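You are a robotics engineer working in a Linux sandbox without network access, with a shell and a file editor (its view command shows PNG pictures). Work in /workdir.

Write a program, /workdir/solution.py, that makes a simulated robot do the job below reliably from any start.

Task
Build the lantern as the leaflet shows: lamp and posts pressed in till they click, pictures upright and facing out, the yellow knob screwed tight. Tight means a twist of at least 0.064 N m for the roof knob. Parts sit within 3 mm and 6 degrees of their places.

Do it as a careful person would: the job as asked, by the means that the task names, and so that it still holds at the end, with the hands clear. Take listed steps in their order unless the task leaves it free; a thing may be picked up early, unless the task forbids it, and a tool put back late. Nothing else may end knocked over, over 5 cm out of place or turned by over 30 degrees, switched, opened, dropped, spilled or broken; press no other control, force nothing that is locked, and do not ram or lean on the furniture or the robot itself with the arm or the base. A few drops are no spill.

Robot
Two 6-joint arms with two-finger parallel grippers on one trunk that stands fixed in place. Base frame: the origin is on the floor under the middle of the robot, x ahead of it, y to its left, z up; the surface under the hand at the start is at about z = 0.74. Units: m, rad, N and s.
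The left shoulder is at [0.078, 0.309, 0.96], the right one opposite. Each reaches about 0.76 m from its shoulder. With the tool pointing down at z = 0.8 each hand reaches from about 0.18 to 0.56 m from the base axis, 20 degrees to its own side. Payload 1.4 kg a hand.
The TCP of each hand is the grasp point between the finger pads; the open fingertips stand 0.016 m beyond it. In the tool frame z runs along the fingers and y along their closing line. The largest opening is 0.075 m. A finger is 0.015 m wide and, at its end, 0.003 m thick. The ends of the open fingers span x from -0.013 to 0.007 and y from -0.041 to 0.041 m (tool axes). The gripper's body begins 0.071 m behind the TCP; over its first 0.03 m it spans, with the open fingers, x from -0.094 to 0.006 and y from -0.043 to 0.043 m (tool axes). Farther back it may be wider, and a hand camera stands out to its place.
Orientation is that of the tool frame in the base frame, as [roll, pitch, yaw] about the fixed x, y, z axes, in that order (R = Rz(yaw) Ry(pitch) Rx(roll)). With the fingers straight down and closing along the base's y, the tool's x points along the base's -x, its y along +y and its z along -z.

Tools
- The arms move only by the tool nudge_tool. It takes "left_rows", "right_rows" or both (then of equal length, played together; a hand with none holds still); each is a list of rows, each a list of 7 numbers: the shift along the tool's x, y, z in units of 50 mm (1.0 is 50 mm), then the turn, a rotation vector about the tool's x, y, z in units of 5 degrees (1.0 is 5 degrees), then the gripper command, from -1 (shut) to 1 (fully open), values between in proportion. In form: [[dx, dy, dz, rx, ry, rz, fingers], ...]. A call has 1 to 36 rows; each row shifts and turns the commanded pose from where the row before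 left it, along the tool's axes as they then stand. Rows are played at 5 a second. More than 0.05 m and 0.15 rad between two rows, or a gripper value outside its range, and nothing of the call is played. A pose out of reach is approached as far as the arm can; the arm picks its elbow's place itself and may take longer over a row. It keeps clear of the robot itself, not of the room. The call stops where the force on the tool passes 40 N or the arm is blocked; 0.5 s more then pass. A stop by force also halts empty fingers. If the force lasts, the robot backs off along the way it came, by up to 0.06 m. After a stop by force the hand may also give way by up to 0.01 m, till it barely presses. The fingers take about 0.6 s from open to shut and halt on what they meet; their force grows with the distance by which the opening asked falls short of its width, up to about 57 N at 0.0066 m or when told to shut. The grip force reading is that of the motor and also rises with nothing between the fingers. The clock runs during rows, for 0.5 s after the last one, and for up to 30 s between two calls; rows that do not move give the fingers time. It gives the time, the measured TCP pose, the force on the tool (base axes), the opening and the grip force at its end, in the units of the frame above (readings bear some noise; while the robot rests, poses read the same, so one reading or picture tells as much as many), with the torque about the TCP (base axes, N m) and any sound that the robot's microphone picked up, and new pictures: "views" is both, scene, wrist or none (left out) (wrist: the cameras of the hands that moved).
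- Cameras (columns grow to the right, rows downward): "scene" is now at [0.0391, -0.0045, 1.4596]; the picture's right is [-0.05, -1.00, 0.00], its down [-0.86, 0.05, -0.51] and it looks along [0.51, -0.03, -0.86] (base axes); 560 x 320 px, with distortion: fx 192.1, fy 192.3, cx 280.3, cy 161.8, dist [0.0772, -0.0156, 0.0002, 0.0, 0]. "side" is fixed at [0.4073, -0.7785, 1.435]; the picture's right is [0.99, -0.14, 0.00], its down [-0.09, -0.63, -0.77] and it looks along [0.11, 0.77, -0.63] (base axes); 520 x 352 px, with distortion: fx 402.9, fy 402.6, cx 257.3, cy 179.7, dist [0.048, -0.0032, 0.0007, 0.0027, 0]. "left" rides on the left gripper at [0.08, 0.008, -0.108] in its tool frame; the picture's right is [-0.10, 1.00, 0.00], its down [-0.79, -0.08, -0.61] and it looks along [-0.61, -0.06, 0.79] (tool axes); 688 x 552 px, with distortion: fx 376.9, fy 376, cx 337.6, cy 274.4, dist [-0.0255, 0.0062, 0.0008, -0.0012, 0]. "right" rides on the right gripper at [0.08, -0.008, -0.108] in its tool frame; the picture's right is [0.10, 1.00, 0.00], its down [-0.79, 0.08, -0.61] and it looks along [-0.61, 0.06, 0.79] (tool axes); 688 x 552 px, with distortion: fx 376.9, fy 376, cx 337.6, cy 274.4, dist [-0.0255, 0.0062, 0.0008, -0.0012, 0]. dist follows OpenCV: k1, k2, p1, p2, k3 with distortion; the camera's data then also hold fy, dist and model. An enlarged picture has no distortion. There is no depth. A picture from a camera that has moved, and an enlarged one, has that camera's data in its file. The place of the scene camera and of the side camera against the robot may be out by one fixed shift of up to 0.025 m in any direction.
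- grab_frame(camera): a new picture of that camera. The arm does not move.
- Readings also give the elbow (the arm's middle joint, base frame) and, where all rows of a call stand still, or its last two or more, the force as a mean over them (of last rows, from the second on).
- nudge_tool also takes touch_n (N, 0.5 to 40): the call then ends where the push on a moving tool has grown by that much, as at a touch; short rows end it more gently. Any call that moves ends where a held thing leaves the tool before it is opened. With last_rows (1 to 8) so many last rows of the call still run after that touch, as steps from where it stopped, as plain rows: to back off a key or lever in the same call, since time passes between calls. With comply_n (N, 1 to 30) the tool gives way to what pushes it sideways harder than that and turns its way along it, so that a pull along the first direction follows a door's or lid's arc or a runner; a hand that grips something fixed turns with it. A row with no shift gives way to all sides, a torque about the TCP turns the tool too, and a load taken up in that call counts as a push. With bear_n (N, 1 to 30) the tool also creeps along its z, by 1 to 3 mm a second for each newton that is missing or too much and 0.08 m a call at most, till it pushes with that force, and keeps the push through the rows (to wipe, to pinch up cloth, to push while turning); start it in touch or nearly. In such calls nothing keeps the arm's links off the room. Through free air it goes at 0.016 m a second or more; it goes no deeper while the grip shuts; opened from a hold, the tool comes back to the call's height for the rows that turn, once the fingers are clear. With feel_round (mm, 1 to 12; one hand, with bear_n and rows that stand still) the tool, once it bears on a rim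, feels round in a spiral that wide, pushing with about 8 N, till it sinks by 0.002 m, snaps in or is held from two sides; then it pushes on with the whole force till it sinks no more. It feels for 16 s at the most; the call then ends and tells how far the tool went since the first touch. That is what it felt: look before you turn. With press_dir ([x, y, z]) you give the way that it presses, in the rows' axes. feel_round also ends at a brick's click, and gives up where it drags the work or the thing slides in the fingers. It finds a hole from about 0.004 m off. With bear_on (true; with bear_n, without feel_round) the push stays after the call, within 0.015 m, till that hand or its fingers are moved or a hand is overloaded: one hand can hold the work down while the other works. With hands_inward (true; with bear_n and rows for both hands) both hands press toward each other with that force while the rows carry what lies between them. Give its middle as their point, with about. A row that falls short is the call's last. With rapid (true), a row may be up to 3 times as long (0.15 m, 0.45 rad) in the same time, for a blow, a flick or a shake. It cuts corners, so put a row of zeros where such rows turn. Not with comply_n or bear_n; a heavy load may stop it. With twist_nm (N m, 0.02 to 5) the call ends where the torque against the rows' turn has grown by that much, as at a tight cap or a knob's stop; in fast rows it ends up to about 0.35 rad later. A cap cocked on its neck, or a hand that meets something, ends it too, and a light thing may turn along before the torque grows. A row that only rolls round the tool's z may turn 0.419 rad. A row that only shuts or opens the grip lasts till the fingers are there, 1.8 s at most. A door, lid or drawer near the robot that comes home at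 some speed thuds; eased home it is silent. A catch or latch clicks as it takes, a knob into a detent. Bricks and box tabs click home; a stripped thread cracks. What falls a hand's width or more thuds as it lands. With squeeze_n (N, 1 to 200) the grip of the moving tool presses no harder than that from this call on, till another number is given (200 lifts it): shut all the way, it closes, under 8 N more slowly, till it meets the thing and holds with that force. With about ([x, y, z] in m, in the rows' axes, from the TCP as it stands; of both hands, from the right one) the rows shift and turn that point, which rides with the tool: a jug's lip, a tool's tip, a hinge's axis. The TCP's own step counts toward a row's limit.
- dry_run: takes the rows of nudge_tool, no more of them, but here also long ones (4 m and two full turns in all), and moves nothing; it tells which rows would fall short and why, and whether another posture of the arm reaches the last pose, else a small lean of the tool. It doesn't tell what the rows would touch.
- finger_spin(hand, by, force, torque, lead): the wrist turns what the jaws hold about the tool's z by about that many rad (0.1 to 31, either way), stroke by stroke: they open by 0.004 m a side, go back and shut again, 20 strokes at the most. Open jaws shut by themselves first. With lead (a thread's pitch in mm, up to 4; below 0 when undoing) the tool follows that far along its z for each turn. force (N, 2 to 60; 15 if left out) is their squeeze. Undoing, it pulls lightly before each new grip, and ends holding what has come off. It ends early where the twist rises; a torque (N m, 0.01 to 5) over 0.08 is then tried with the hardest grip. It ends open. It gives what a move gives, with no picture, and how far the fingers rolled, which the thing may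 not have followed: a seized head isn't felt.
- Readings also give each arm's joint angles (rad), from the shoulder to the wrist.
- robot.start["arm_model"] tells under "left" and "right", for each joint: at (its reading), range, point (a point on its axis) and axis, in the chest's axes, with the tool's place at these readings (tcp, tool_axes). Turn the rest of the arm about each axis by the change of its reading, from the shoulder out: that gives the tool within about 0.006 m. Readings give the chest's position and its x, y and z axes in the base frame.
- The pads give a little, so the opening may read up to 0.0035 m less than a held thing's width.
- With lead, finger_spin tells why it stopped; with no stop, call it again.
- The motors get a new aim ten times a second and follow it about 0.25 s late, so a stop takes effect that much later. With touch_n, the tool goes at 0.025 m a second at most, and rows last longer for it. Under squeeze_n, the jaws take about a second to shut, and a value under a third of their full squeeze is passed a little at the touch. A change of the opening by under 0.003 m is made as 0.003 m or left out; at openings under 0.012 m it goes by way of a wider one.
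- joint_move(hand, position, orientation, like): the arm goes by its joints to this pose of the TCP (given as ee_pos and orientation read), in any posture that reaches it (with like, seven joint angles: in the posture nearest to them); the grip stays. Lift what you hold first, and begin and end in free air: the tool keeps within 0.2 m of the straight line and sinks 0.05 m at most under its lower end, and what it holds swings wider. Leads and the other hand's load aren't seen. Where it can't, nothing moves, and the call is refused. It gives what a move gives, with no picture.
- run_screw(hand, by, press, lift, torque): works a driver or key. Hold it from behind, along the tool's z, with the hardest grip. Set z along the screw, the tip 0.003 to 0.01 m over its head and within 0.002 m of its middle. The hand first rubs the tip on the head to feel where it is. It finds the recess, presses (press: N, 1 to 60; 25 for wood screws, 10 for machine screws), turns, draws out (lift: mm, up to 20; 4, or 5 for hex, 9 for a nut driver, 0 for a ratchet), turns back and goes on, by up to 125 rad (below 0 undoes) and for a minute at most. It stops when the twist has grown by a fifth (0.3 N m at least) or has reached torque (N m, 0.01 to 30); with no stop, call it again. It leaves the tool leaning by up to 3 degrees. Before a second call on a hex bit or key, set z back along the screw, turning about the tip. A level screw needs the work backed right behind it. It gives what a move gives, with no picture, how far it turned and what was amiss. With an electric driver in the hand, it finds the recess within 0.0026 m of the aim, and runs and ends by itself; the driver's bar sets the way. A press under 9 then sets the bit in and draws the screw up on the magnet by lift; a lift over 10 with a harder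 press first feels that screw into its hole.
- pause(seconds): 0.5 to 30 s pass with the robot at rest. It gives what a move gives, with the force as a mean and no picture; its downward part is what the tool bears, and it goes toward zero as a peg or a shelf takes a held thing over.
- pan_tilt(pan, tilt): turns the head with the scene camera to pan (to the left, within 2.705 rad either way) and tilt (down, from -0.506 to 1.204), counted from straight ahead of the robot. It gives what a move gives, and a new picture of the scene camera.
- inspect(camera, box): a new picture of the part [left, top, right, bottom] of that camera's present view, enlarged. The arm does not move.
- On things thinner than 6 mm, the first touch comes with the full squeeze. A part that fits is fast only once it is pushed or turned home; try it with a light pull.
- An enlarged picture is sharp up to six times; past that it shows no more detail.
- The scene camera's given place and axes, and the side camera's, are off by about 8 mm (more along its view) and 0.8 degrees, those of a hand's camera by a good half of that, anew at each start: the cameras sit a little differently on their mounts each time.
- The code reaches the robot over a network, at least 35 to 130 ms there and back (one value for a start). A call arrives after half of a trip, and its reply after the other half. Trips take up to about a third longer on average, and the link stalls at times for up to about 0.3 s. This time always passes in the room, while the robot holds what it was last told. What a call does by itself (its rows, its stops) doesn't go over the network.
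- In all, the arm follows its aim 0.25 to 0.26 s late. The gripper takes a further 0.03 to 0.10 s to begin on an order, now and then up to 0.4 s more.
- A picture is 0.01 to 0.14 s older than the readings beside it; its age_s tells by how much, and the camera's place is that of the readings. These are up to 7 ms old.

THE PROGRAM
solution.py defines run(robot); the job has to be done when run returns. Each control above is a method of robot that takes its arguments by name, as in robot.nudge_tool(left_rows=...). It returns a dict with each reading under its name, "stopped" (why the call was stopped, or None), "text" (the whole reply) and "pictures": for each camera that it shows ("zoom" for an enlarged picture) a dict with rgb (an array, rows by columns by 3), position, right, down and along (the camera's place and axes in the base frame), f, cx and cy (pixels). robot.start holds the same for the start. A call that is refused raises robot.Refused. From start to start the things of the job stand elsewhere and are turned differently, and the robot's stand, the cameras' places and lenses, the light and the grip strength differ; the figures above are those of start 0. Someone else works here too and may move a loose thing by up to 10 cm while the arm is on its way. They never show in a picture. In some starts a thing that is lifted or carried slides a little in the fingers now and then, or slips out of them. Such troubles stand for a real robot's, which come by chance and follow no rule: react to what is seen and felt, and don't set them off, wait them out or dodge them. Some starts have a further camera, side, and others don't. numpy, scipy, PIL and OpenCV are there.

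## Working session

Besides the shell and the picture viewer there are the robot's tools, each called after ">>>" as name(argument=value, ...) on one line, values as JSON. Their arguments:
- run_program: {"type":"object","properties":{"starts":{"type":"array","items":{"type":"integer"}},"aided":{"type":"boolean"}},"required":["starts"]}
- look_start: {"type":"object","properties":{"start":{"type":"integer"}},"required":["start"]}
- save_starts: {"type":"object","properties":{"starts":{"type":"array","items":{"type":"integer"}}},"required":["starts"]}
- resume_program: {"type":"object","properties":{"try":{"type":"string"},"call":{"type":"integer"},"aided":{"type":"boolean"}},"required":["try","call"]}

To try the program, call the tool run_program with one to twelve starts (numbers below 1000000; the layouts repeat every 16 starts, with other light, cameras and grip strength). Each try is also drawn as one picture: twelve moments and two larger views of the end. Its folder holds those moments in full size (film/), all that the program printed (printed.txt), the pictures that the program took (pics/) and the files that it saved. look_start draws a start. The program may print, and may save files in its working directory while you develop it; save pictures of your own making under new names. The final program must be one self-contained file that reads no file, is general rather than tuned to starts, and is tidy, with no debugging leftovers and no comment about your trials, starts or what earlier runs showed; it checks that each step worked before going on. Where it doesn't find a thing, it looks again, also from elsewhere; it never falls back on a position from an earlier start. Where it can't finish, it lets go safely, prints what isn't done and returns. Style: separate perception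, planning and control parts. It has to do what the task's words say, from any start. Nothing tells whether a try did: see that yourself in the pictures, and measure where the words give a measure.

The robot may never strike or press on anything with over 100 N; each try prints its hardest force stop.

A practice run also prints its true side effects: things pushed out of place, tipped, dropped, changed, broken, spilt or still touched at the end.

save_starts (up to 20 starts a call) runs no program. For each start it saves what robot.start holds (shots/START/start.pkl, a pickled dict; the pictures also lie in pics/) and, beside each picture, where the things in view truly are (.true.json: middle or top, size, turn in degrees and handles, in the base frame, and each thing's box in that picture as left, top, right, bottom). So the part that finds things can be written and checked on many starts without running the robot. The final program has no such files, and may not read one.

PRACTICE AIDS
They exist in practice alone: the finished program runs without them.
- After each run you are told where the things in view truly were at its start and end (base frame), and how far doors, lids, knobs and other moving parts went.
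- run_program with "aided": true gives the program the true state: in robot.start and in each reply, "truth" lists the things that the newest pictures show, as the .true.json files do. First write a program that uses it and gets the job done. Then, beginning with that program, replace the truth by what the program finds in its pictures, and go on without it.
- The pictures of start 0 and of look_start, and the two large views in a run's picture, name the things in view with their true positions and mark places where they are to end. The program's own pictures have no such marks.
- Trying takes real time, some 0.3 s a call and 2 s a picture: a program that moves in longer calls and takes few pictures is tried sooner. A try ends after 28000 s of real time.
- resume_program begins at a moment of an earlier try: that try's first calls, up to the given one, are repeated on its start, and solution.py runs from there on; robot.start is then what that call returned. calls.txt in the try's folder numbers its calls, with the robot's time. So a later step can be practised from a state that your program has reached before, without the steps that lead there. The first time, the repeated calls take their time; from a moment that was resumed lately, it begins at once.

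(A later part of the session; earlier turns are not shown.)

```bash
cd /workdir && cat src/c_parts.py src/d_vision.py
```

```text
# ---------------------------------------------------------------- the kit and the hand (mm)

TABLE = 0.74
CORNER = 42.7
POST_HEIGHT = 92
SKIRT = 8
BOSS = 54
QUARTERS = [turn(EZ * k * 90 * DEG) for k in range(4)]


def at(x, y, z):
    return pose(np.array([x, y, z]) * MM)


def lying(height, middle, slope=0):
    return at(0, 0, height) @ turn(EY * (90 + slope) * DEG) @ at(0, 0, -middle)


def moved(corners, shift=(0, 0, 0), mirror=(1, 1, 1)):
    return (np.array(corners) + shift) * mirror


@dataclass(eq=False)
class Kind:
    """What all things of one sort have in common."""
    name: str
    shape: Shape
    bulk: list              # convex bodies to keep clear of
    rests: list             # the ways it lies on the table
    sides: int = 1          # turns about its z that leave it looking the same
    slots: tuple = ()       # where it holds other things
    width: float = 0        # across the grip
    floor: float = 0        # how far down its z the fingers reach
    bite: float = 0         # how far below its axis they reach while it lies
    depth: float = 0        # how far it goes into its seat
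    tilt: float = 0         # the handiest tilt of the hand, in degrees
    ends: tuple = ()        # for a grip along its axis: both faces' z, and how far past the axis the fingers reach

    def __post_init__(self):
        self.paint = self.shape.solids[0].paint
        self.bulk = Shape([Solid(corners) for corners in self.bulk])
        self.skin = self.bulk.skin(7 * MM)
        self.feet = self.bulk.corners[self.bulk.corners[:, 2] == self.bulk.corners[:, 2].min()]


def post_shape():
    top = POST_HEIGHT
    ribs = [moved(block((1.85, 8), (1.85, 8), (0, top - 3)) + block((3.35, 8), (3.35, 8), (0, top)), mirror=(a, b, 1))
            for a in (-1, 1) for b in (-1, 1)]
    core = block(9.4, 9.4, (0, top - 3)) + block(6.5, 6.5, (0, top))
    peg = block(10, 10, (-10.7, 0)) + block(7.4, 7.4, (-12, 0))
    return Shape([Solid(corners, 'red') for corners in ribs + [core, peg]])


def roof_shape():
    walls = [moved(wall, mirror=(a, a, 1)) for a in (-1, 1)
             for wall in (block((52.3, 56), 112, (0, SKIRT)), block(112, (52.3, 56), (0, SKIRT)))]
    teal = [block(132, 132, (SKIRT, 10.5)), block(26, 26, (38, BOSS))] + walls
    return Shape([Solid(corners, 'teal') for corners in teal] + [Solid(corners) for corners in ROOF_SLOPES]
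                 + [Solid(lathe([(4, BOSS), (4, 63.2), (3, 65)], 24), 'grey')], spacing=3 * MM)


def rack_shape(plate, bar, height, holes=()):
    return Shape([Solid(block(*plate, (0, 3)), 'grey'), Solid(block(*bar, (3, height)), 'grey')], holes, 4 * MM)


ROOF_SLOPES = [block(a, a, (9, low)) + block(b, b, (9, high))
               for a, low, b, high in ((130, 10.4, 90, 15), (90, 15, 58, 24), (58, 24, 26, 38))]
SHEET = block((0, 3), 420, (0, 1)) + block((148, 151), 420, (264, 265))

BASE = Kind('base', Shape([Solid(block(114, 114, (-14, 0)), 'brown'), Solid(block(122, 122, (-26, -14)), 'brown')],
                          [(0, 0, 0, 12.8)] + [(a * CORNER, b * CORNER, 0, 10.8) for a in (-1, 1) for b in (-1, 1)],
                          4 * MM),
            [block(114, 114, (-26, 0)) + block(122, 122, (-26, -14))], [at(0, 0, 26)], 4)
LAMP = Kind('lamp', Shape([Solid(lathe([(18.2, 0), (19, 0.8), (19, 17.2), (18.2, 18)]), 'pale'),
                           Solid(block(12, 12, (-7.8, 0)) + block(9.6, 9.6, (-9, 0)), 'black'),
                           Solid(lathe([(7.5, 18), (8, 26), (5.5, 35), (1, 43)], 12))]),
            [lathe([(19, 0), (19, 18)], 12), block(12, 12, (-9, 42))], [lying(18.2, 9)], 4,
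            width=38, floor=3.5, bite=8, depth=9, ends=(0, 18, -10.5))
POST = Kind('post', post_shape(), [block(16, 16, (0, POST_HEIGHT)), block(10, 10, (-12, 0))], [lying(8, 40)], 4,
            width=16, floor=68, bite=4, depth=12, tilt=-20)
PANEL = Kind('panel', Shape([Solid(block(75, 3, (0, 90)), 'pale')]), [block(75, 3, (0, 90))],
             [at(0, 45, 1.5) @ turn(EX * 90 * DEG)], 2, width=3, floor=60, depth=POST_HEIGHT, tilt=-10)
ROOF = Kind('roof', roof_shape(), ROOF_SLOPES + [block(132, 132, (SKIRT, 11)), block(112, 112, (0, SKIRT)),
                                                 block(26, 26, (38, BOSS)), block(8, 8, (BOSS, 65))], [np.eye(4)], 4,
            width=26, floor=41, depth=SKIRT, tilt=-20)
KNOB = Kind('knob', Shape([Solid(lathe([(12.7, 0), (12.7, 12.8), (5.5, 18)]), 'yellow'),
                           Solid(lathe([(5, 18), (8.1, 22), (8.1, 25.4), (0.9, 34)]), 'yellow')]),
            [lathe([(13, 0), (13, 13), (8, 26), (1, 34)], 12)], [lying(12.3, 12), np.eye(4)], 12,
            width=25.4, floor=3, bite=7.5, depth=11, ends=(0, 34, 6))
POST_RACK = Kind('post rack', rack_shape((42, 208), (28, 184), 18), [block(42, 208, (0, 18))], [np.eye(4)], 2,
                 [at(0, y, 18) for y in (-75, -25, 25, 75)])
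PANEL_RACK = Kind('panel rack', rack_shape((90, 228), (76, 204), 17), [block(90, 228, (0, 18))], [np.eye(4)], 2,
                  [at(x, y, 4) @ QUARTERS[1] for x in (-30, 30) for y in (-55, 55)])
STAND = Kind('stand', rack_shape((40, 56), (26, 26), 13, [(0, 0, 13, 13.2)]),
             [block(40, 56, (0, 6)), block(26, 26, (0, 13))], [np.eye(4)], 2, [at(0, 0, 13)])
LEAFLET = Kind('leaflet', Shape([Solid(SHEET, 'pale')], spacing=10 * MM), [SHEET + block((0, 195), 420, (0, 1))],
               [at(-75, 0, 0)])


@lru_cache(None)
def filled(rack, part):
    """A rack with a part in each slot, as one thing to look for."""
    parts = [Solid(apply(slot, part.bulk.solids[0].corners) / MM, part.paint) for slot in rack.slots]
    shape = Shape(parts + rack.shape.solids, spacing=4 * MM)
    return Kind(rack.name, shape, [shape.corners / MM], rack.rests, rack.sides)


# Sections of a finger: z, x of its sloping edge, y of its inner and outer face.
FINGER_SECTIONS = [(14.1, -4.3, -0.1, 2.8), (2.1, -17.5, 0.3, 4.8), (-12.9, -29.7, 0.9, 7.5),
                   (-23.9, -38.5, 1.4, 12.1), (-33.9, -46.7, 1.7, 16.2), (-41.9, -57.7, 2.1, 19.6),
                   (-50, -94, 2, 24), (-64, -94, 2, 26)]
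FINGER_END = np.array([(6.5, 0, 15), (-4.5, 0, 15)]) * MM
PAD = np.array([-2, 0, 4]) * MM
PALM = Shape([Solid(block((-94, 10), 100, (-85, -57))), Solid(moved(lathe([(34, -200), (34, -85)], 10), (-44, 0, 0)))])
CAMERA_MOUNT = Shape([Solid(moved(block(28, 44, 28), (86, 0, -116))), Solid(block((-14, 80), 30, (-142, -124)))])
LINKS = [Shape([Solid(lathe([(radius, -radius), (radius, length + radius)], 10))])
         for radius, length in ((50, 264), (45, 252), (40, 84))]


@lru_cache(None)
def fingers(opening):
    """Both fingers at an opening given in mm."""
    solids = []
    for side in (-1, 1):
        rings = [[(x, side * (opening / 2 + y), z) for x in (back, 6.6) for y in (inner, outer)]
                 for z, back, inner, outer in FINGER_SECTIONS]
        solids += [Solid(a + b, 'dark' if b[0][2] > -45 else None) for a, b in zip(rings, rings[1:])]
    for solid in solids:
        solid.edges = [e for e in solid.edges if e[0][2] != e[1][2] or e[0][2] > 14 * MM]
    return Shape(solids, spacing=1.5 * MM)


@lru_cache(None)
def hand_skin(opening):
    return np.vstack([fingers(opening).skin(9 * MM), PALM.skin(16 * MM), CAMERA_MOUNT.skin(14 * MM)])


# ---------------------------------------------------------------- perception: pictures

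def ramp(v, zero, one):
    return np.clip((v - zero) / (one - zero), 0, 1)


def likeness(rgb, paint):
    """How much each colour looks like the paint, from 0 to 1."""
    r, g, b = (rgb[..., k] + 1.5 for k in range(3))
    if paint == 'red':
        return ramp(g / r - 0.6 * np.clip((b - g) / r + 0.1, 0, 0.4), 0.48, 0.36) * ramp(r, 10, 22) * ramp(b / r, 1.1, 0.9)
    if paint in ('brown', 'hole'):
        return (ramp(g / r, 0.74, 0.66) * ramp(g / r, 0.38, 0.48)
                * ramp(b / g, 0.35, 0.5) * ramp(b / g, 1.05, 0.92))
    if paint == 'yellow':
        return ramp(b / g, 0.52, 0.38) * ramp(g / r, 0.55, 0.66) * ramp(g / r, 1.1, 0.98)
    if paint == 'teal':
        return ramp(r / g, 0.8, 0.55) * ramp(b / g, 0.55, 0.7) * ramp(b / g, 1.3, 1.15)
    if paint == 'wood':
        return ramp(b / r, 0.68, 0.62) * ramp(b / r, 0.3, 0.38) * ramp(g / r, 0.6, 0.68) * ramp(r, 60, 90)
    if paint == 'pale':
        return ramp(b / r, 0.64, 0.76) * ramp(r, 70, 100)
    if paint == 'grey':
        return ramp(b / r, 0.72, 0.88) * ramp(b / r, 1.45, 1.3) * ramp(r, 30, 50)
    if paint == 'dark':
        return ramp(r, 115, 85) * ramp(b / r, 0.48, 0.6) * ramp(g / r, 0.66, 0.74) * ramp(g / r, 1.7, 1.4)
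    return ramp(np.maximum(r, g), 150, 50)


class View:
    """A picture without distortion, and its camera's pose as read."""

    def __init__(self, camera, picture):
        self.camera = camera
        rgb = np.asarray(picture['rgb'], np.uint8)
        self.f, self.centre = picture['f'], np.array([picture['cx'], picture['cy']]) - 0.5
        self.size = np.array(rgb.shape[1::-1])
        if 'dist' in picture:
            lens, ideal = ([[self.f, 0, self.centre[0]], [0, fy, self.centre[1]], [0, 0, 1]]
                           for fy in (picture['fy'], self.f))
            maps = cv2.initUndistortRectifyMap(np.array(lens), np.array(picture['dist'], float), None,
                                               np.array(ideal), rgb.shape[1::-1], cv2.CV_32FC1)
            rgb = cv2.remap(rgb, *maps, cv2.INTER_CUBIC, borderMode=cv2.BORDER_REPLICATE)
        self.rgb = rgb
        axes = np.array([picture['right'], picture['down'], picture['along']]).T
        self.pose = pose(picture['position'], Rotation.from_matrix(axes).as_matrix())
        self.blurs = {}

    def blurred(self, sigma):
        key = round(np.log2(sigma) * 2) / 2
        if key not in self.blurs:
            self.blurs[key] = cv2.GaussianBlur(self.rgb.astype(np.float32), (0, 0), 2 ** key)
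        return self.blurs[key]

    def project(self, points):
        points = np.asarray(points)
        return self.f * points[..., :2] / np.maximum(points[..., 2:], 1e-3) + self.centre

    def rays(self, pixels):
        flat = (np.asarray(pixels, float) - self.centre) / self.f
        return np.concatenate([flat, np.ones_like(flat[..., :1])], -1)

    def holds(self, pixels, margin=3):
        return ((pixels > margin) & (pixels < self.size - 1 - margin)).all(-1)

    def colours(self, pixels, sigma=0.7):
        at = np.asarray(pixels, np.float32).reshape(len(pixels), -1, 2)
        values = cv2.remap(self.blurred(sigma), at[..., 0], at[..., 1], cv2.INTER_LINEAR,
                           borderMode=cv2.BORDER_REPLICATE)
        return values.reshape(np.shape(pixels)[:-1] + (3,))


# ---------------------------------------------------------------- perception: fitting shapes to edges

class EdgeMatch:
    """A shape's visible edge samples, each paired with an edge in the picture."""

    def __init__(self, view, shape, T, reach, covers=(), creases=True):
        index, outline = shape.visible_edges(T)
        points = apply(T, shape.points[index])
        keep = view.holds(view.project(points)) & (points[:, 2] > 0.02) & (outline | creases)
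        for other, place, grow in covers:
            keep[keep] = ~other.hides(place, points[keep], grow)
        index, outline, points = index[keep], outline[keep], points[keep]
        self.view, self.local, self.outline = view, shape.points[index], outline
        self.paints = shape.paints[index]
        self.weight = np.zeros(len(index))
        self.normal = self.found = np.zeros((len(index), 2))
        if len(index):
            pixels = view.project(points)
            along = unit(view.project(points + 1e-4 * shape.tangents[index] @ T[:3, :3].T) - pixels)
            outward = (shape.first + shape.second)[index]
            outward = np.where((self.paints == 'hole')[:, None], shape.second[index], outward)
            outward = view.project(points + 1e-4 * outward @ T[:3, :3].T) - pixels
            normal = along[:, ::-1] * (1, -1)
            self.normal = normal * np.where((normal * outward).sum(1) < 0, -1, 1)[:, None]
            self.found = pixels + self.normal * (self.search(pixels, along, reach)[:, None] if reach else 0)

    def search(self, pixels, along, reach):
        """Offset of the likeliest colour step along each normal; sets the weights."""
        step = max(1.0, reach / 12)
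        half = int(np.ceil(reach / step)) + 3
        offsets = np.arange(-half, half + 1) * step
        line = pixels[:, None] + offsets[None, :, None] * self.normal[:, None]
        colour = sum(self.view.colours(line + s * step * along[:, None], 0.7 * step) for s in (-1.5, 0, 1.5)) / 3
        slope = np.linalg.norm(colour[:, 2:] - colour[:, :-2], axis=2)
        before, here, after = slope[:, 1:-3], slope[:, 2:-2], slope[:, 3:-1]
        inner, outer = colour[:, 1:-5], colour[:, 5:-1]
        score = np.zeros_like(here)
        for paint in set(self.paints):
            rows = self.paints == paint
            a, b = likeness(inner[rows], paint), likeness(outer[rows], paint)
            if paint == 'hole':
                score[rows] = (0.3 + 0.7 * a) * ramp(outer[rows][..., 0] / (inner[rows][..., 0] + 1), 0.85, 0.6)
            elif paint == 'black':
                darker = ramp(inner[rows][..., 0] / (outer[rows][..., 0] + 1), 0.92, 0.75)
                score[rows] = ramp(a, 0, 0.3) * darker * self.outline[rows, None]
            else:
                alike = 0.3 if reach < 5 or paint == 'pale' else 0.0
                score[rows] = np.where(self.outline[rows, None], a * (1 - (1 - alike) * b), 0.6 * a * b)
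        score *= ramp(here, 2.5, 12) * here / (here + 8) * ((here >= before) & (here > after))
        best = (score * np.exp(-0.7 * (offsets[3:-3] / reach) ** 2)).argmax(1)
        pick = np.arange(len(best)), best
        self.weight = np.where(score[pick] > 0.06, score[pick], 0) * np.where(self.paints == 'hole', 3, 1)
        bend = np.minimum(before[pick] - 2 * here[pick] + after[pick], -1e-6)
        return offsets[3:-3][best] + step * np.clip(0.5 * (before[pick] - after[pick]) / bend, -0.5, 0.5)

    def errors(self, T):
        """Distances in pixels from the found edges, and their slopes for a twist of the shape."""
        points = apply(T, self.local)
        error = ((self.view.project(points) - self.found) * self.normal).sum(1)
        depth = points[:, 2:]
        g = np.c_[self.normal, -(self.normal * points[:, :2] / depth).sum(1)] * self.view.f / depth @ T[:3, :3]
        return error, np.c_[g, np.cross(self.local, g)]


class Fit:
    """Pose of a shape in a camera's frame, refined from a guess with the given covariance."""

    def __init__(self, view, shape, guess, covariance, reach, covers=(), start=None):
        prior = np.linalg.inv(covariance)
        T = guess if start is None else start
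        reaches = [max(reach, 3.0)]
        while reaches[-1] > 3.0:
            reaches.append(max(3.0, reaches[-1] * 0.6))
        for radius in reaches + [2.0]:
            match = EdgeMatch(view, shape, T, radius, covers, creases=radius < 5)
            for scale in np.array([1.0, 0.7, 0.45, 0.3]) * radius:
                error, J = match.errors(T)
                weight = match.weight / (1 + (error / scale) ** 2) ** 2 / max(1.0, radius / 3) ** 2
                pull = J.T @ (weight * error) + prior @ twist(inv(guess) @ T)
                T = T @ untwist(-np.linalg.solve((J.T * weight) @ J + prior, pull))
        error, J = match.errors(T)
        # Blur and rounded edges shift a whole outline in or out, so that much is left open.
        swell = weight * match.outline
        slack = 1 / (swell.sum() + 1 / (0.3 + 0.06 * MM * view.f / T[2, 3]) ** 2)
        self.information = (J.T * weight) @ J - np.outer(J.T @ swell, J.T @ swell) * slack
        self.slope = J.T @ (weight * error) - J.T @ swell * (swell @ error) * slack
        self.pose, self.match = T, match
        self.agree = (match.weight > 0) & (abs(error) < 1.2)
        self.count = int(self.agree.sum())
        self.share = self.agree[match.outline].sum() / max(1, match.outline.sum())
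        self.merit = self.share * (match.outline.sum() / max(1, shape.visible_edges(T)[1].sum())) ** 0.4


def in_line(shape, T, other, place, slack):
    """Whether two shapes can overlap as the camera sees them."""
    a, b = apply(T, shape.middle), apply(place, other.middle)
    if norm(b) < 1.2 * other.radius:
        return True
    return norm(unit(a) - unit(b)) < 1.2 * ((shape.radius + slack) / norm(a) + other.radius / norm(b))


def slide(view, shape, guesses, reach, covers=()):
    """The best of the guesses after sliding each across the picture by up to reach pixels."""
    size = shape.radius / guesses[0][2, 3] * view.f
    step = float(np.clip(min(reach / 14, size / 12), 1, 8))
    colour = cv2.resize(view.rgb.astype(np.float32), None, fx=1 / step, fy=1 / step, interpolation=cv2.INTER_AREA)
    n = int(np.ceil(reach / step))
    maps = {}
    for paint in set(shape.paints):
        value = likeness(colour, paint)
        if paint == 'hole':
            value = 2.5 * np.clip(colour[..., 0], 20, 70) / 50
        maps[paint] = np.pad(cv2.GaussianBlur(value.astype(np.float32), (0, 0), 0.8), n + 3, 'edge')
    dy, dx = np.mgrid[-n:n + 1, -n:n + 1]
    best = (-1.0, guesses[0])
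    whole = shape.visible_edges(guesses[0])[1].sum()
    for T in guesses:
        match = EdgeMatch(view, shape, T, 0, covers, creases=False)
        pixels = (match.found + 0.5) / step - 0.5
        score = np.zeros(dx.shape, np.float32)
        for sign in (1, -1):
            for (x, y), paint in zip((pixels - sign * 1.5 * match.normal + 3).round().astype(int), match.paints):
                score += sign * maps[paint][y:y + 2 * n + 1, x:x + 2 * n + 1]
        score *= np.exp(-0.25 * (dx * dx + dy * dy) / n ** 2) / (len(pixels) + 0.5 * whole)
        k = np.unravel_index(score.argmax(), score.shape)
        if score[k] > best[0]:
            depth = apply(T, shape.middle)[2]
            best = (float(score[k]), pose(np.array([dx[k], dy[k], 0]) * step * depth / view.f) @ T)
    return best
```

```bash
cd /workdir && cat src/e_world.py src/f_eyes.py
```

```text
# ---------------------------------------------------------------- perception: where everything is

UNKNOWNS = 180
SPOTS = np.array([[(x / 100, y / 100, TABLE) for y in range(-75, 76)] for x in range(12, 81)])


class Frame:
    """A pose, and how a small twist of it depends on the unknowns."""

    def __init__(self, T, J=None):
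        self.T, self.J = T, np.zeros((6, UNKNOWNS)) if J is None else J

    def __matmul__(self, other):
        other = other if isinstance(other, Frame) else Frame(other)
        return Frame(self.T @ other.T, adjoint(inv(other.T)) @ self.J + other.J)

    def inverse(self):
        return Frame(inv(self.T), -adjoint(self.T) @ self.J)


class Belief:
    """One Kalman filter over the poses of all things and the errors of the arms and cameras."""

    def __init__(self):
        self.P = np.zeros((UNKNOWNS, UNKNOWNS))
        self.owners = []

    def enrol(self, owner, sigma):
        first = self.owners[-1].index.stop if self.owners else 0
        owner.index = slice(first, first + len(sigma))
        self.owners.append(owner)
        self.loosen(owner.index, np.diag(sigma))

    def loosen(self, index, root):
        self.P[index, index] += root @ root.T

    def rewrite(self, index, J):
        """Makes some unknowns a linear function of all."""
        self.P[index] = J @ self.P
        self.P[:, index] = self.P @ J.T

    def covariance(self, frame):
        return frame.J @ self.P @ frame.J.T

    def surprise(self, H, residual, noise):
        return float(residual @ np.linalg.solve(H @ self.P @ H.T + noise, residual))

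    def update(self, H, residual, noise):
        gain = np.linalg.solve(H @ self.P @ H.T + noise, H @ self.P).T
        keep = np.eye(UNKNOWNS) - gain @ H
        self.P = keep @ self.P @ keep.T + gain @ noise @ gain.T
        for owner in self.owners:
            owner.correct(gain[owner.index] @ residual)

    def pin(self, frame, target, sigma):
        """Takes in that a frame is known to stand at the target."""
        self.update(frame.J, twist(inv(frame.T) @ target), np.diag(sigma ** 2))


class Body:
    """Something rigid that stands in the room or rides on a parent."""

    def __init__(self, belief, local, sigma, parent=None, kind=None):
        self.belief, self.local, self.parent, self.kind = belief, local, parent, kind
        self.known = False
        belief.enrol(self, sigma)

    def correct(self, step):
        self.local = self.local @ untwist(step)

    @property
    def T(self):
        return self.local if self.parent is None else self.parent.T @ self.local

    @property
    def middle(self):
        return apply(self.T, self.kind.shape.middle)

    def frame(self, seen_from=None):
        frame = Frame(self.local, np.eye(UNKNOWNS)[self.index])
        frame = frame if self.parent is None else self.parent.frame() @ frame
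        return frame if seen_from is None else seen_from.frame().inverse() @ frame

    def put(self, frame, parent=None):
        self.local, self.parent = frame.T, parent
        self.belief.rewrite(self.index, frame.J)

    def attach(self, parent):
        self.put(self.frame(parent), parent)

    def loosen(self, sigma, axes):
        """Allows that it has moved by about sigma along and about the given axes."""
        self.belief.loosen(self.index, adjoint(inv(self.T) @ axes) * sigma)

    def rides_on(self, other):
        return self.parent is other or isinstance(self.parent, Body) and self.parent.rides_on(other)

    def rest(self):
        """Takes in that it lies on the table in the nearest of its ways."""
        T = self.T
        way = min(self.kind.rests, key=lambda way: abs(tilt_of(way) - tilt_of(T)))
        on_side = tilt_of(way) > 0.2
        heading = T[:3, 2] if on_side else T[:3, 0]
        level = turn(EZ * angle_about(EZ, way[:3, 2 if on_side else 0], heading))
        pivot = apply(inv(way), way[2, 3] * EZ)
        grip = pose(pivot, rot(cross(EZ, T[:3, :3].T @ (level @ way)[:3, 2])).T @ T[:3, :3].T @ level[:3, :3])
        target = pose([*apply(T, pivot)[:2], TABLE + way[2, 3]], level)
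        sigma = spread((500, 500, 0.5), (90, 2, 90)) if on_side else spread((500, 500, 0.2), (0.15, 0.15, 90))
        self.belief.pin(self.frame() @ grip, target, sigma)


class Hand:
    """Where a hand truly is, given its motors' angles: zero errors, sag, play and a wandering rest."""

    OFFSET = np.array([20, 25, 25, 45, 35, 45]) * 1e-3
    SAG = np.array([0, 30, 40, 80, 80, 50]) * 1e-3
    PLAY = np.array([2.5, 1, 1, 3, 4, 4]) * 1e-3
    WANDER = np.array([1, 1, 1.5, 3, 3, 3]) * 1e-3

    def __init__(self, belief, side, chain):
        self.belief, self.side, self.chain = belief, side, chain
        self.foot = Body(belief, pose(chain.foot), spread(6, 1.2))
        self.errors = np.zeros((4, 6))
        belief.enrol(self, np.r_[self.OFFSET, self.SAG, self.PLAY, self.WANDER])
        self.q, self.way, self.width = chain.at, np.zeros(6), 0.075
        self.T = self.forward(self.q)

    def correct(self, step):
        self.errors += step.reshape(4, 6)
        self.T = self.forward(self.q)

    def causes(self, q):
        T, points, axes = self.chain.links(q)
        levers = cross(axes.T, (apply(T, (-0.044, 0, -0.1)) - points).T)[2]
        return np.array([np.ones(6), levers, self.way, np.ones(6)])

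    def bend(self, q):
        return (self.causes(q) * self.errors).sum(0)

    def stance(self):
        return self.foot.T @ pose(-self.chain.foot)

    def forward(self, q):
        return self.stance() @ self.chain.forward(q + self.bend(q))

    def inverse(self, T):
        """Motor angles that truly put the tool at T, or None."""
        q = self.chain.inverse(inv(self.stance()) @ T)
        return None if q is None else q - self.bend(q - self.errors[0])

    def frame(self):
        causes = self.causes(self.q)
        q = self.q + self.bend(self.q)
        T = self.chain.forward(q)
        slopes = np.kron(np.eye(2), T[:3, :3].T) @ self.chain.jacobian(q)
        J = np.zeros((6, UNKNOWNS))
        J[:, self.index] = np.tile(slopes, 4) * causes.ravel()
        return self.foot.frame() @ Frame(pose(-self.chain.foot) @ T, J)

    def arrive(self, q, way, width):
        travel = abs(q - self.q).max()
        change = (travel / 0.4 + 0.01) * (travel > 0.0015) + 0.15 * abs(way - self.way) ** 2
        keep = np.exp(-change)
        wander = slice(self.index.stop - 6, self.index.stop)
        self.belief.rewrite(wander, np.eye(UNKNOWNS)[wander] * keep[:, None])
        self.belief.loosen(wander, np.diag(self.WANDER * np.sqrt(1 - keep ** 2)))
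        self.q, self.way, self.width = q, way, width
        self.T = self.forward(q)

    def limbs(self, q):
        """Poses of the tool and of the arm's three long links."""
        T, points, axes = self.chain.links(q + self.errors[0] + self.errors[3])
        along = unit(np.diff(points[1:5], axis=0))
        links = [pose(p, np.array([cross(axes[1], z), axes[1], z]).T) for p, z in zip(points[1:4], along)]
        return self.forward(q), [self.stance() @ link for link in links]

    def pieces(self):
        T, links = self.limbs(self.q)
        return [(fingers(round(self.width / MM)), T), (PALM, T), (CAMERA_MOUNT, T)] + list(zip(LINKS, links))


class World:
    """The hands, the cameras and the things of the job."""

    def __init__(self, start):
        self.belief = Belief()
        chest = pose(start['chest position'], np.array(start['chest axes']).T)
        self.hands = {side: Hand(self.belief, side, Chain(start['arm_model'][side], chest))
                      for side in ('left', 'right')}
        self.cameras = {}
        self.elbow_room = np.zeros(SPOTS.shape[:2])
        self.things = []
        self.leaflet, self.base, self.roof, self.post_rack, self.panel_rack, self.stand, self.lamp, self.knob = map(
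            self.add, (LEAFLET, BASE, ROOF, POST_RACK, PANEL_RACK, STAND, LAMP, KNOB))
        self.posts = [self.add(POST) for _ in range(4)]
        self.panels = [self.add(PANEL) for _ in range(4)]

    def add(self, kind):
        self.things.append(Body(self.belief, np.eye(4), np.zeros(6), kind=kind))
        return self.things[-1]

    def known(self):
        return [thing for thing in self.things if thing.known and getattr(thing.parent, 'known', True)]

    def with_riders(self, carrier):
        return [thing for thing in self.known() if thing is carrier or thing.rides_on(carrier)]


# ---------------------------------------------------------------- perception: finding and measuring things

class Sighting:
    """A fit as a measurement of a thing's frame in a camera, for the Kalman filter."""

    def __init__(self, fit, shape):
        self.fit = fit
        middle = apply(fit.pose, shape.middle)
        ray = pose(middle, rot(unit(cross(EZ, middle)) * np.arccos(unit(middle)[2])))
        far = norm(middle) / MM
        floor = adjoint(inv(fit.pose) @ ray) * spread(0.05 + np.array([3e-4, 3e-4, 1.2e-3]) * far, 0.12)
        values, vectors = np.linalg.eigh(fit.information)
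        firm = values > 1e-9 * values.max()
        self.rows = (vectors * np.sqrt(abs(values))).T[firm]
        self.rest = -(vectors.T @ fit.slope)[firm] / np.sqrt(values[firm])
        self.noise = np.eye(firm.sum()) + self.rows @ floor @ floor.T @ self.rows.T

    def terms(self, frame):
        return self.rows @ frame.J, self.rest - self.rows @ twist(inv(self.fit.pose) @ frame.T), self.noise


class Eyes:
    """Takes pictures and brings what they show into the world's belief."""

    def __init__(self, robot, world):
        self.robot, self.world, self.belief = robot, world, world.belief
        self.lenses = {}
        self.table = None

    def picture(self, camera):
        self.lenses[camera] = View(camera, self.robot.grab_frame(camera=camera)['pictures'][camera])
        return self.lenses[camera]

    def close_up(self, camera, points, margin):
        """An enlarged picture of these points, or None if they are out of sight."""
        lens = self.lenses[camera]
        local = apply(inv(self.world.cameras[camera].T), points)
        local = np.vstack([local - (margin, margin, 0), local + (margin, margin, 0)])
        pixels = lens.project(local)
        if local[:, 2].min() < 0.01 or not lens.holds(pixels).any():
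            return None
        low, high = np.clip(pixels.min(0), 0, lens.size), np.clip(pixels.max(0), 0, lens.size)
        finest = max(1 / 6, lens.f / local[:, 2].mean() / 7000)
        size = lens.size * np.clip(((high - low) / lens.size).max(), finest, 1)
        corner = np.clip((low + high - size) / 2, 0, lens.size - size)
        if size[0] > 0.85 * lens.size[0]:
            return self.picture(camera)
        box = np.r_[corner, corner + size].astype(int).tolist()
        return View(camera, self.robot.inspect(camera=camera, box=box)['pictures']['zoom'])

    def look(self, camera, things, margin=8 * MM):
        """Measures these things in one enlarged picture; tells for each whether it was seen."""
        corners = np.vstack([apply(thing.T, thing.kind.bulk.corners) for thing in things])
        view = self.close_up(camera, corners, margin)
        return [view and self.measure(view, thing) for thing in things]

    def covers(self, view, thing):
        """What may hide a thing: shapes, their poses in the camera and a margin."""
        back = inv(self.world.cameras[view.camera].T)
        covers = [(other.kind.shape, back @ other.T, 0.5 * MM) for other in self.world.known() if other is not thing]
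        for side, hand in self.world.hands.items():
            own = side == view.camera
            covers += [(shape, back @ T, (1.2 if own else 4) * MM) for shape, T in hand.pieces()[:2 if own else None]]
        return covers

    def fit(self, view, shape, guess, covariance, covers):
        """The best fit near a guess, searching as far as its covariance allows."""
        middle = apply(guess, shape.middle)
        scale = view.f / max(middle[2], 0.05)
        lever = adjoint(pose(-middle) @ guess)[:2]
        doubt = 3 * np.sqrt(np.linalg.eigvalsh(lever @ covariance @ lever.T).max())
        swing = 2 * shape.radius * np.sqrt(min(covariance[3, 3], covariance[4, 4]) + 1e-4)
        loose = covariance + np.diag(spread(1, 1) ** 2)
        covers = [cover for cover in covers if in_line(shape, guess, *cover[:2], doubt + swing)]
        starts = [guess]
        if doubt > 3 * MM:
            starts.insert(0, slide(view, shape, [guess], min(doubt * scale, 220), covers)[1])
        best = None
        for start in starts:
            reach = np.clip((min(doubt, 3 * MM) + min(swing, 3 * MM)) * scale, 4, 28)
            for radius in (reach, min(reach, 9)):
                fit = Fit(view, shape, guess, loose, radius, covers, start)
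                start = fit.pose
                best = fit if best is None or fit.count > best.count else best
                if best.share > 0.9:
                    return best
        return best

    def take(self, sighting, frame, gate=45):
        """Puts a sighting of frame() into the belief unless it contradicts it."""
        H, residual, noise = sighting.terms(frame())
        if self.belief.surprise(H, residual, noise) > gate:
            return False
        for blur in (400, 20):
            if residual @ np.linalg.solve(noise, residual) > 10 * blur:
                self.belief.update(H, residual, noise * blur)
                H, residual, noise = sighting.terms(frame())
        self.belief.update(H, residual, noise)
        return True

    def measure(self, view, thing, share=0.55):
        """Refines a thing's place from a picture; False if it is not there, None if that can't be told."""
        camera, shape = self.world.cameras[view.camera], thing.kind.shape
        seen = thing.frame(camera)
        corners = apply(seen.T, shape.corners)
        if corners[:, 2].min() < 0.01 or view.holds(view.project(corners)).mean() < 0.3:
            return None
        fit = self.fit(view, shape, seen.T, self.belief.covariance(seen), self.covers(view, thing))
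        if fit.share < share or fit.count < 25:
            return None if fit.match.outline.sum() < 0.5 * shape.visible_edges(seen.T)[1].sum() else False
        sighting = Sighting(fit, shape)
        if self.take(sighting, lambda: thing.frame(camera)):
            return True
        if fit.share < 0.8:
            return False
        thing.loosen(spread(2, 2), pose(thing.middle))
        return self.take(sighting, lambda: thing.frame(camera))

    def mount_head(self):
        """Turns the head to the table and finds the table's outline; returns the picture."""
        view = self.lenses['scene'] = View('scene', self.robot.pan_tilt(pan=0.0, tilt=1.0)['pictures']['scene'])
        self.world.cameras['scene'] = Body(self.belief, view.pose, spread(16, 0.8))
        wood = cv2.morphologyEx(self.wooden(view).astype(np.uint8), cv2.MORPH_OPEN, np.ones((5, 5)))
        labels = cv2.connectedComponents(wood)[1]
        largest = np.bincount(labels.ravel(), wood.ravel()).argmax()
        self.table = ConvexHull(SPOTS[labels == largest][:, :2]).equations
        return view

    def wooden(self, view):
        """Which of the spots show bare wood to the head camera."""
        pixels = view.project(apply(inv(self.world.cameras['scene'].T), SPOTS))
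        return view.holds(pixels) & (likeness(view.colours(pixels), 'wood') > 0.4)

    def mount_wrist(self, side):
        """Finds how a camera sits on its hand from the outline of the open fingers."""
        hand, view = self.world.hands[side], self.picture(side)
        if side not in self.world.cameras:
            self.world.cameras[side] = Body(self.belief, inv(hand.chain.forward(hand.q)) @ view.pose,
                                            spread(4.5, 0.4), hand)
        camera, shape = self.world.cameras[side], fingers(round(hand.width / MM))
        seen = camera.frame(hand).inverse()
        fit = self.fit(view, shape, seen.T, self.belief.covariance(seen), [(PALM, seen.T, 6 * MM)])
        return fit.share > 0.7 and self.take(Sighting(fit, shape), lambda: camera.frame(hand).inverse())

    def patches(self, view, kind, covers):
        """Spots on the table that show a kind's paint and belong to nothing else."""
        cell = 3 * MM
        x, y = np.mgrid[0.15:0.85:cell, -0.66:0.66:cell]
        spots = np.dstack([x, y, np.full(x.shape, TABLE + apply(kind.rests[0], kind.shape.middle)[2])])
        local = apply(inv(self.world.cameras[view.camera].T), spots)
        pixels = view.project(local)
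        paint = likeness(view.colours(pixels), kind.paint) * view.holds(pixels)
        painted = paint > 0.3
        for shape, T, grow in covers:
            painted[painted] = ~shape.hides(T, 1.5 * local[painted], grow + 2 * MM)
        narrow, wide = (cv2.GaussianBlur((paint * painted).astype(np.float32), (0, 0), size * kind.shape.radius / cell)
                        for size in (0.35, 0.9))
        inset = -(spots[..., :2] @ self.table[:, :2].T + self.table[:, 2]).max(-1)
        score = (narrow - wide) * (inset > 0.015)
        found = []
        while len(found) < 6 and score.max() > 0.03:
            peak = np.unravel_index(score.argmax(), score.shape)
            found.append(spots[peak])
            score[np.hypot(x - x[peak], y - y[peak]) < 1.2 * kind.shape.radius] = 0
        return found

    def guesses(self, view, kind, spot, step):
        """Poses in the camera of a thing that rests at a spot, for each of its ways and turns."""
        back = inv(self.world.cameras[view.camera].T)
        return [back @ pose([*spot[:2], TABLE]) @ turn(EZ * yaw * DEG) @ way for way in kind.rests
                for yaw in np.arange(0, 360 / (1 if tilt_of(way) > 0.2 else kind.sides), step)
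                if kind is not LEAFLET or np.cos(yaw * DEG) > 0.5]

    def find(self, view, thing, kind=None):
        """Searches a picture for a thing that rests anywhere on the table."""
        kind, thing.known = kind or thing.kind, False
        camera, shape = self.world.cameras[view.camera], kind.shape
        covers = self.covers(view, thing)
        rough, fits = [], []
        for spot in self.patches(view, kind, covers):
            guesses = self.guesses(view, kind, spot, 10 if shape.radius > 0.06 else 30)
            reach = (0.5 * shape.radius + 5 * MM) * view.f / guesses[0][2, 3]
            rough.append(slide(view, shape, guesses, reach, covers))
        for _, T in sorted(rough, key=lambda item: -item[0])[:3]:
            spot = apply(camera.T @ T, shape.middle)
            close = self.close_up(view.camera, apply(camera.T @ T, shape.corners), 15 * MM + 0.15 * shape.radius)
            if close is not None:
                fits.append(self.best_rest(close, kind, spot, covers))
                if fits[-1].merit > 0.7:
                    break
        fit = max(fits, key=lambda fit: fit.merit, default=None)
        if fit is None or fit.merit < 0.58:
            return False
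        before = thing.T
        thing.put(camera.frame() @ fit.pose)
        thing.loosen(spread(30, 15), pose(thing.middle))
        self.take(Sighting(fit, shape), lambda: thing.frame(camera))
        thing.rest()
        if tilt_of(thing.T) < 0.2:
            turned = yaw_of(thing.T) - yaw_of(before)
            thing.put(thing.frame() @ turn(EZ * (wrap(turned, 2 * np.pi / kind.sides) - turned)))
        thing.known = True
        return True

    def best_rest(self, view, kind, spot, covers):
        """The best fit among all the ways a thing can rest at a spot."""
        camera, shape = self.world.cameras[view.camera], kind.shape
        guesses = self.guesses(view, kind, spot, 6 if shape.radius > 0.06 else 15)
        scale = view.f / guesses[0][2, 3]
        covers = [cover for cover in covers if in_line(shape, guesses[0], *cover[:2], 0.03)]
        slid = sorted((slide(view, shape, [guess], (10 * MM + 0.15 * shape.radius) * scale, covers)
                       for guess in guesses), key=lambda item: -item[0])
        fits = []
        for (_, T), roll in product(slid[:4], (0, 30, 60) if kind is LAMP else (0,)):
            T = T @ turn(EZ * roll * DEG)
            seen = camera.frame().inverse() @ (camera.T @ T)
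            level = adjoint(inv(camera.T @ T) @ pose(spot)) * spread((4, 4, 2), (2, 2, 8))
            covariance = self.belief.covariance(seen) + level @ level.T + np.diag(spread(0, (0, 0, 10)) ** 2)
            fit = Fit(view, shape, T, covariance, np.clip(0.12 * shape.radius * scale, 5, 14), covers)
            fits.append(Fit(view, shape, T, covariance, 5, covers, fit.pose))
        return max(fits, key=lambda fit: fit.merit)

    def find_racked(self, view, rack, things):
        """Finds a full rack, and a thing in each of its slots."""
        if not self.find(view, rack, filled(rack.kind, things[0].kind)):
            return False
        for thing, slot in zip(things, rack.kind.slots):
            thing.put(Frame(slot), rack)
            thing.loosen(spread((0.5, 0.5, 0.3), 1), thing.T)
            thing.known = True
        return True

    def in_sight(self, camera, T, points, margin):
        """Which points a camera at T has in its picture, and which of them no thing hides."""
        local, lens = apply(inv(T), points), self.lenses[camera]
        inside = lens.holds(lens.project(local), 10)
        if camera != 'scene':
            inside &= local[:, 1] < -0.15 * local[:, 2]
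        clear = inside.copy()
        for thing in self.world.known():
            clear[clear] = ~thing.kind.bulk.hides(inv(T) @ thing.T, local[clear], margin)
        return inside, clear

    def map_table(self, view):
        """Notes for each spot how far it is from the table's edge and from anything foreign."""
        inside, clear = self.in_sight('scene', self.world.cameras['scene'].T, SPOTS.reshape(-1, 3), 12 * MM)
        table = (inside & (self.wooden(view).ravel() | ~clear)).reshape(SPOTS.shape[:2]).astype(np.uint8)
        self.world.elbow_room = cv2.distanceTransform(cv2.medianBlur(table, 3), cv2.DIST_L2, 5) * 0.01
```

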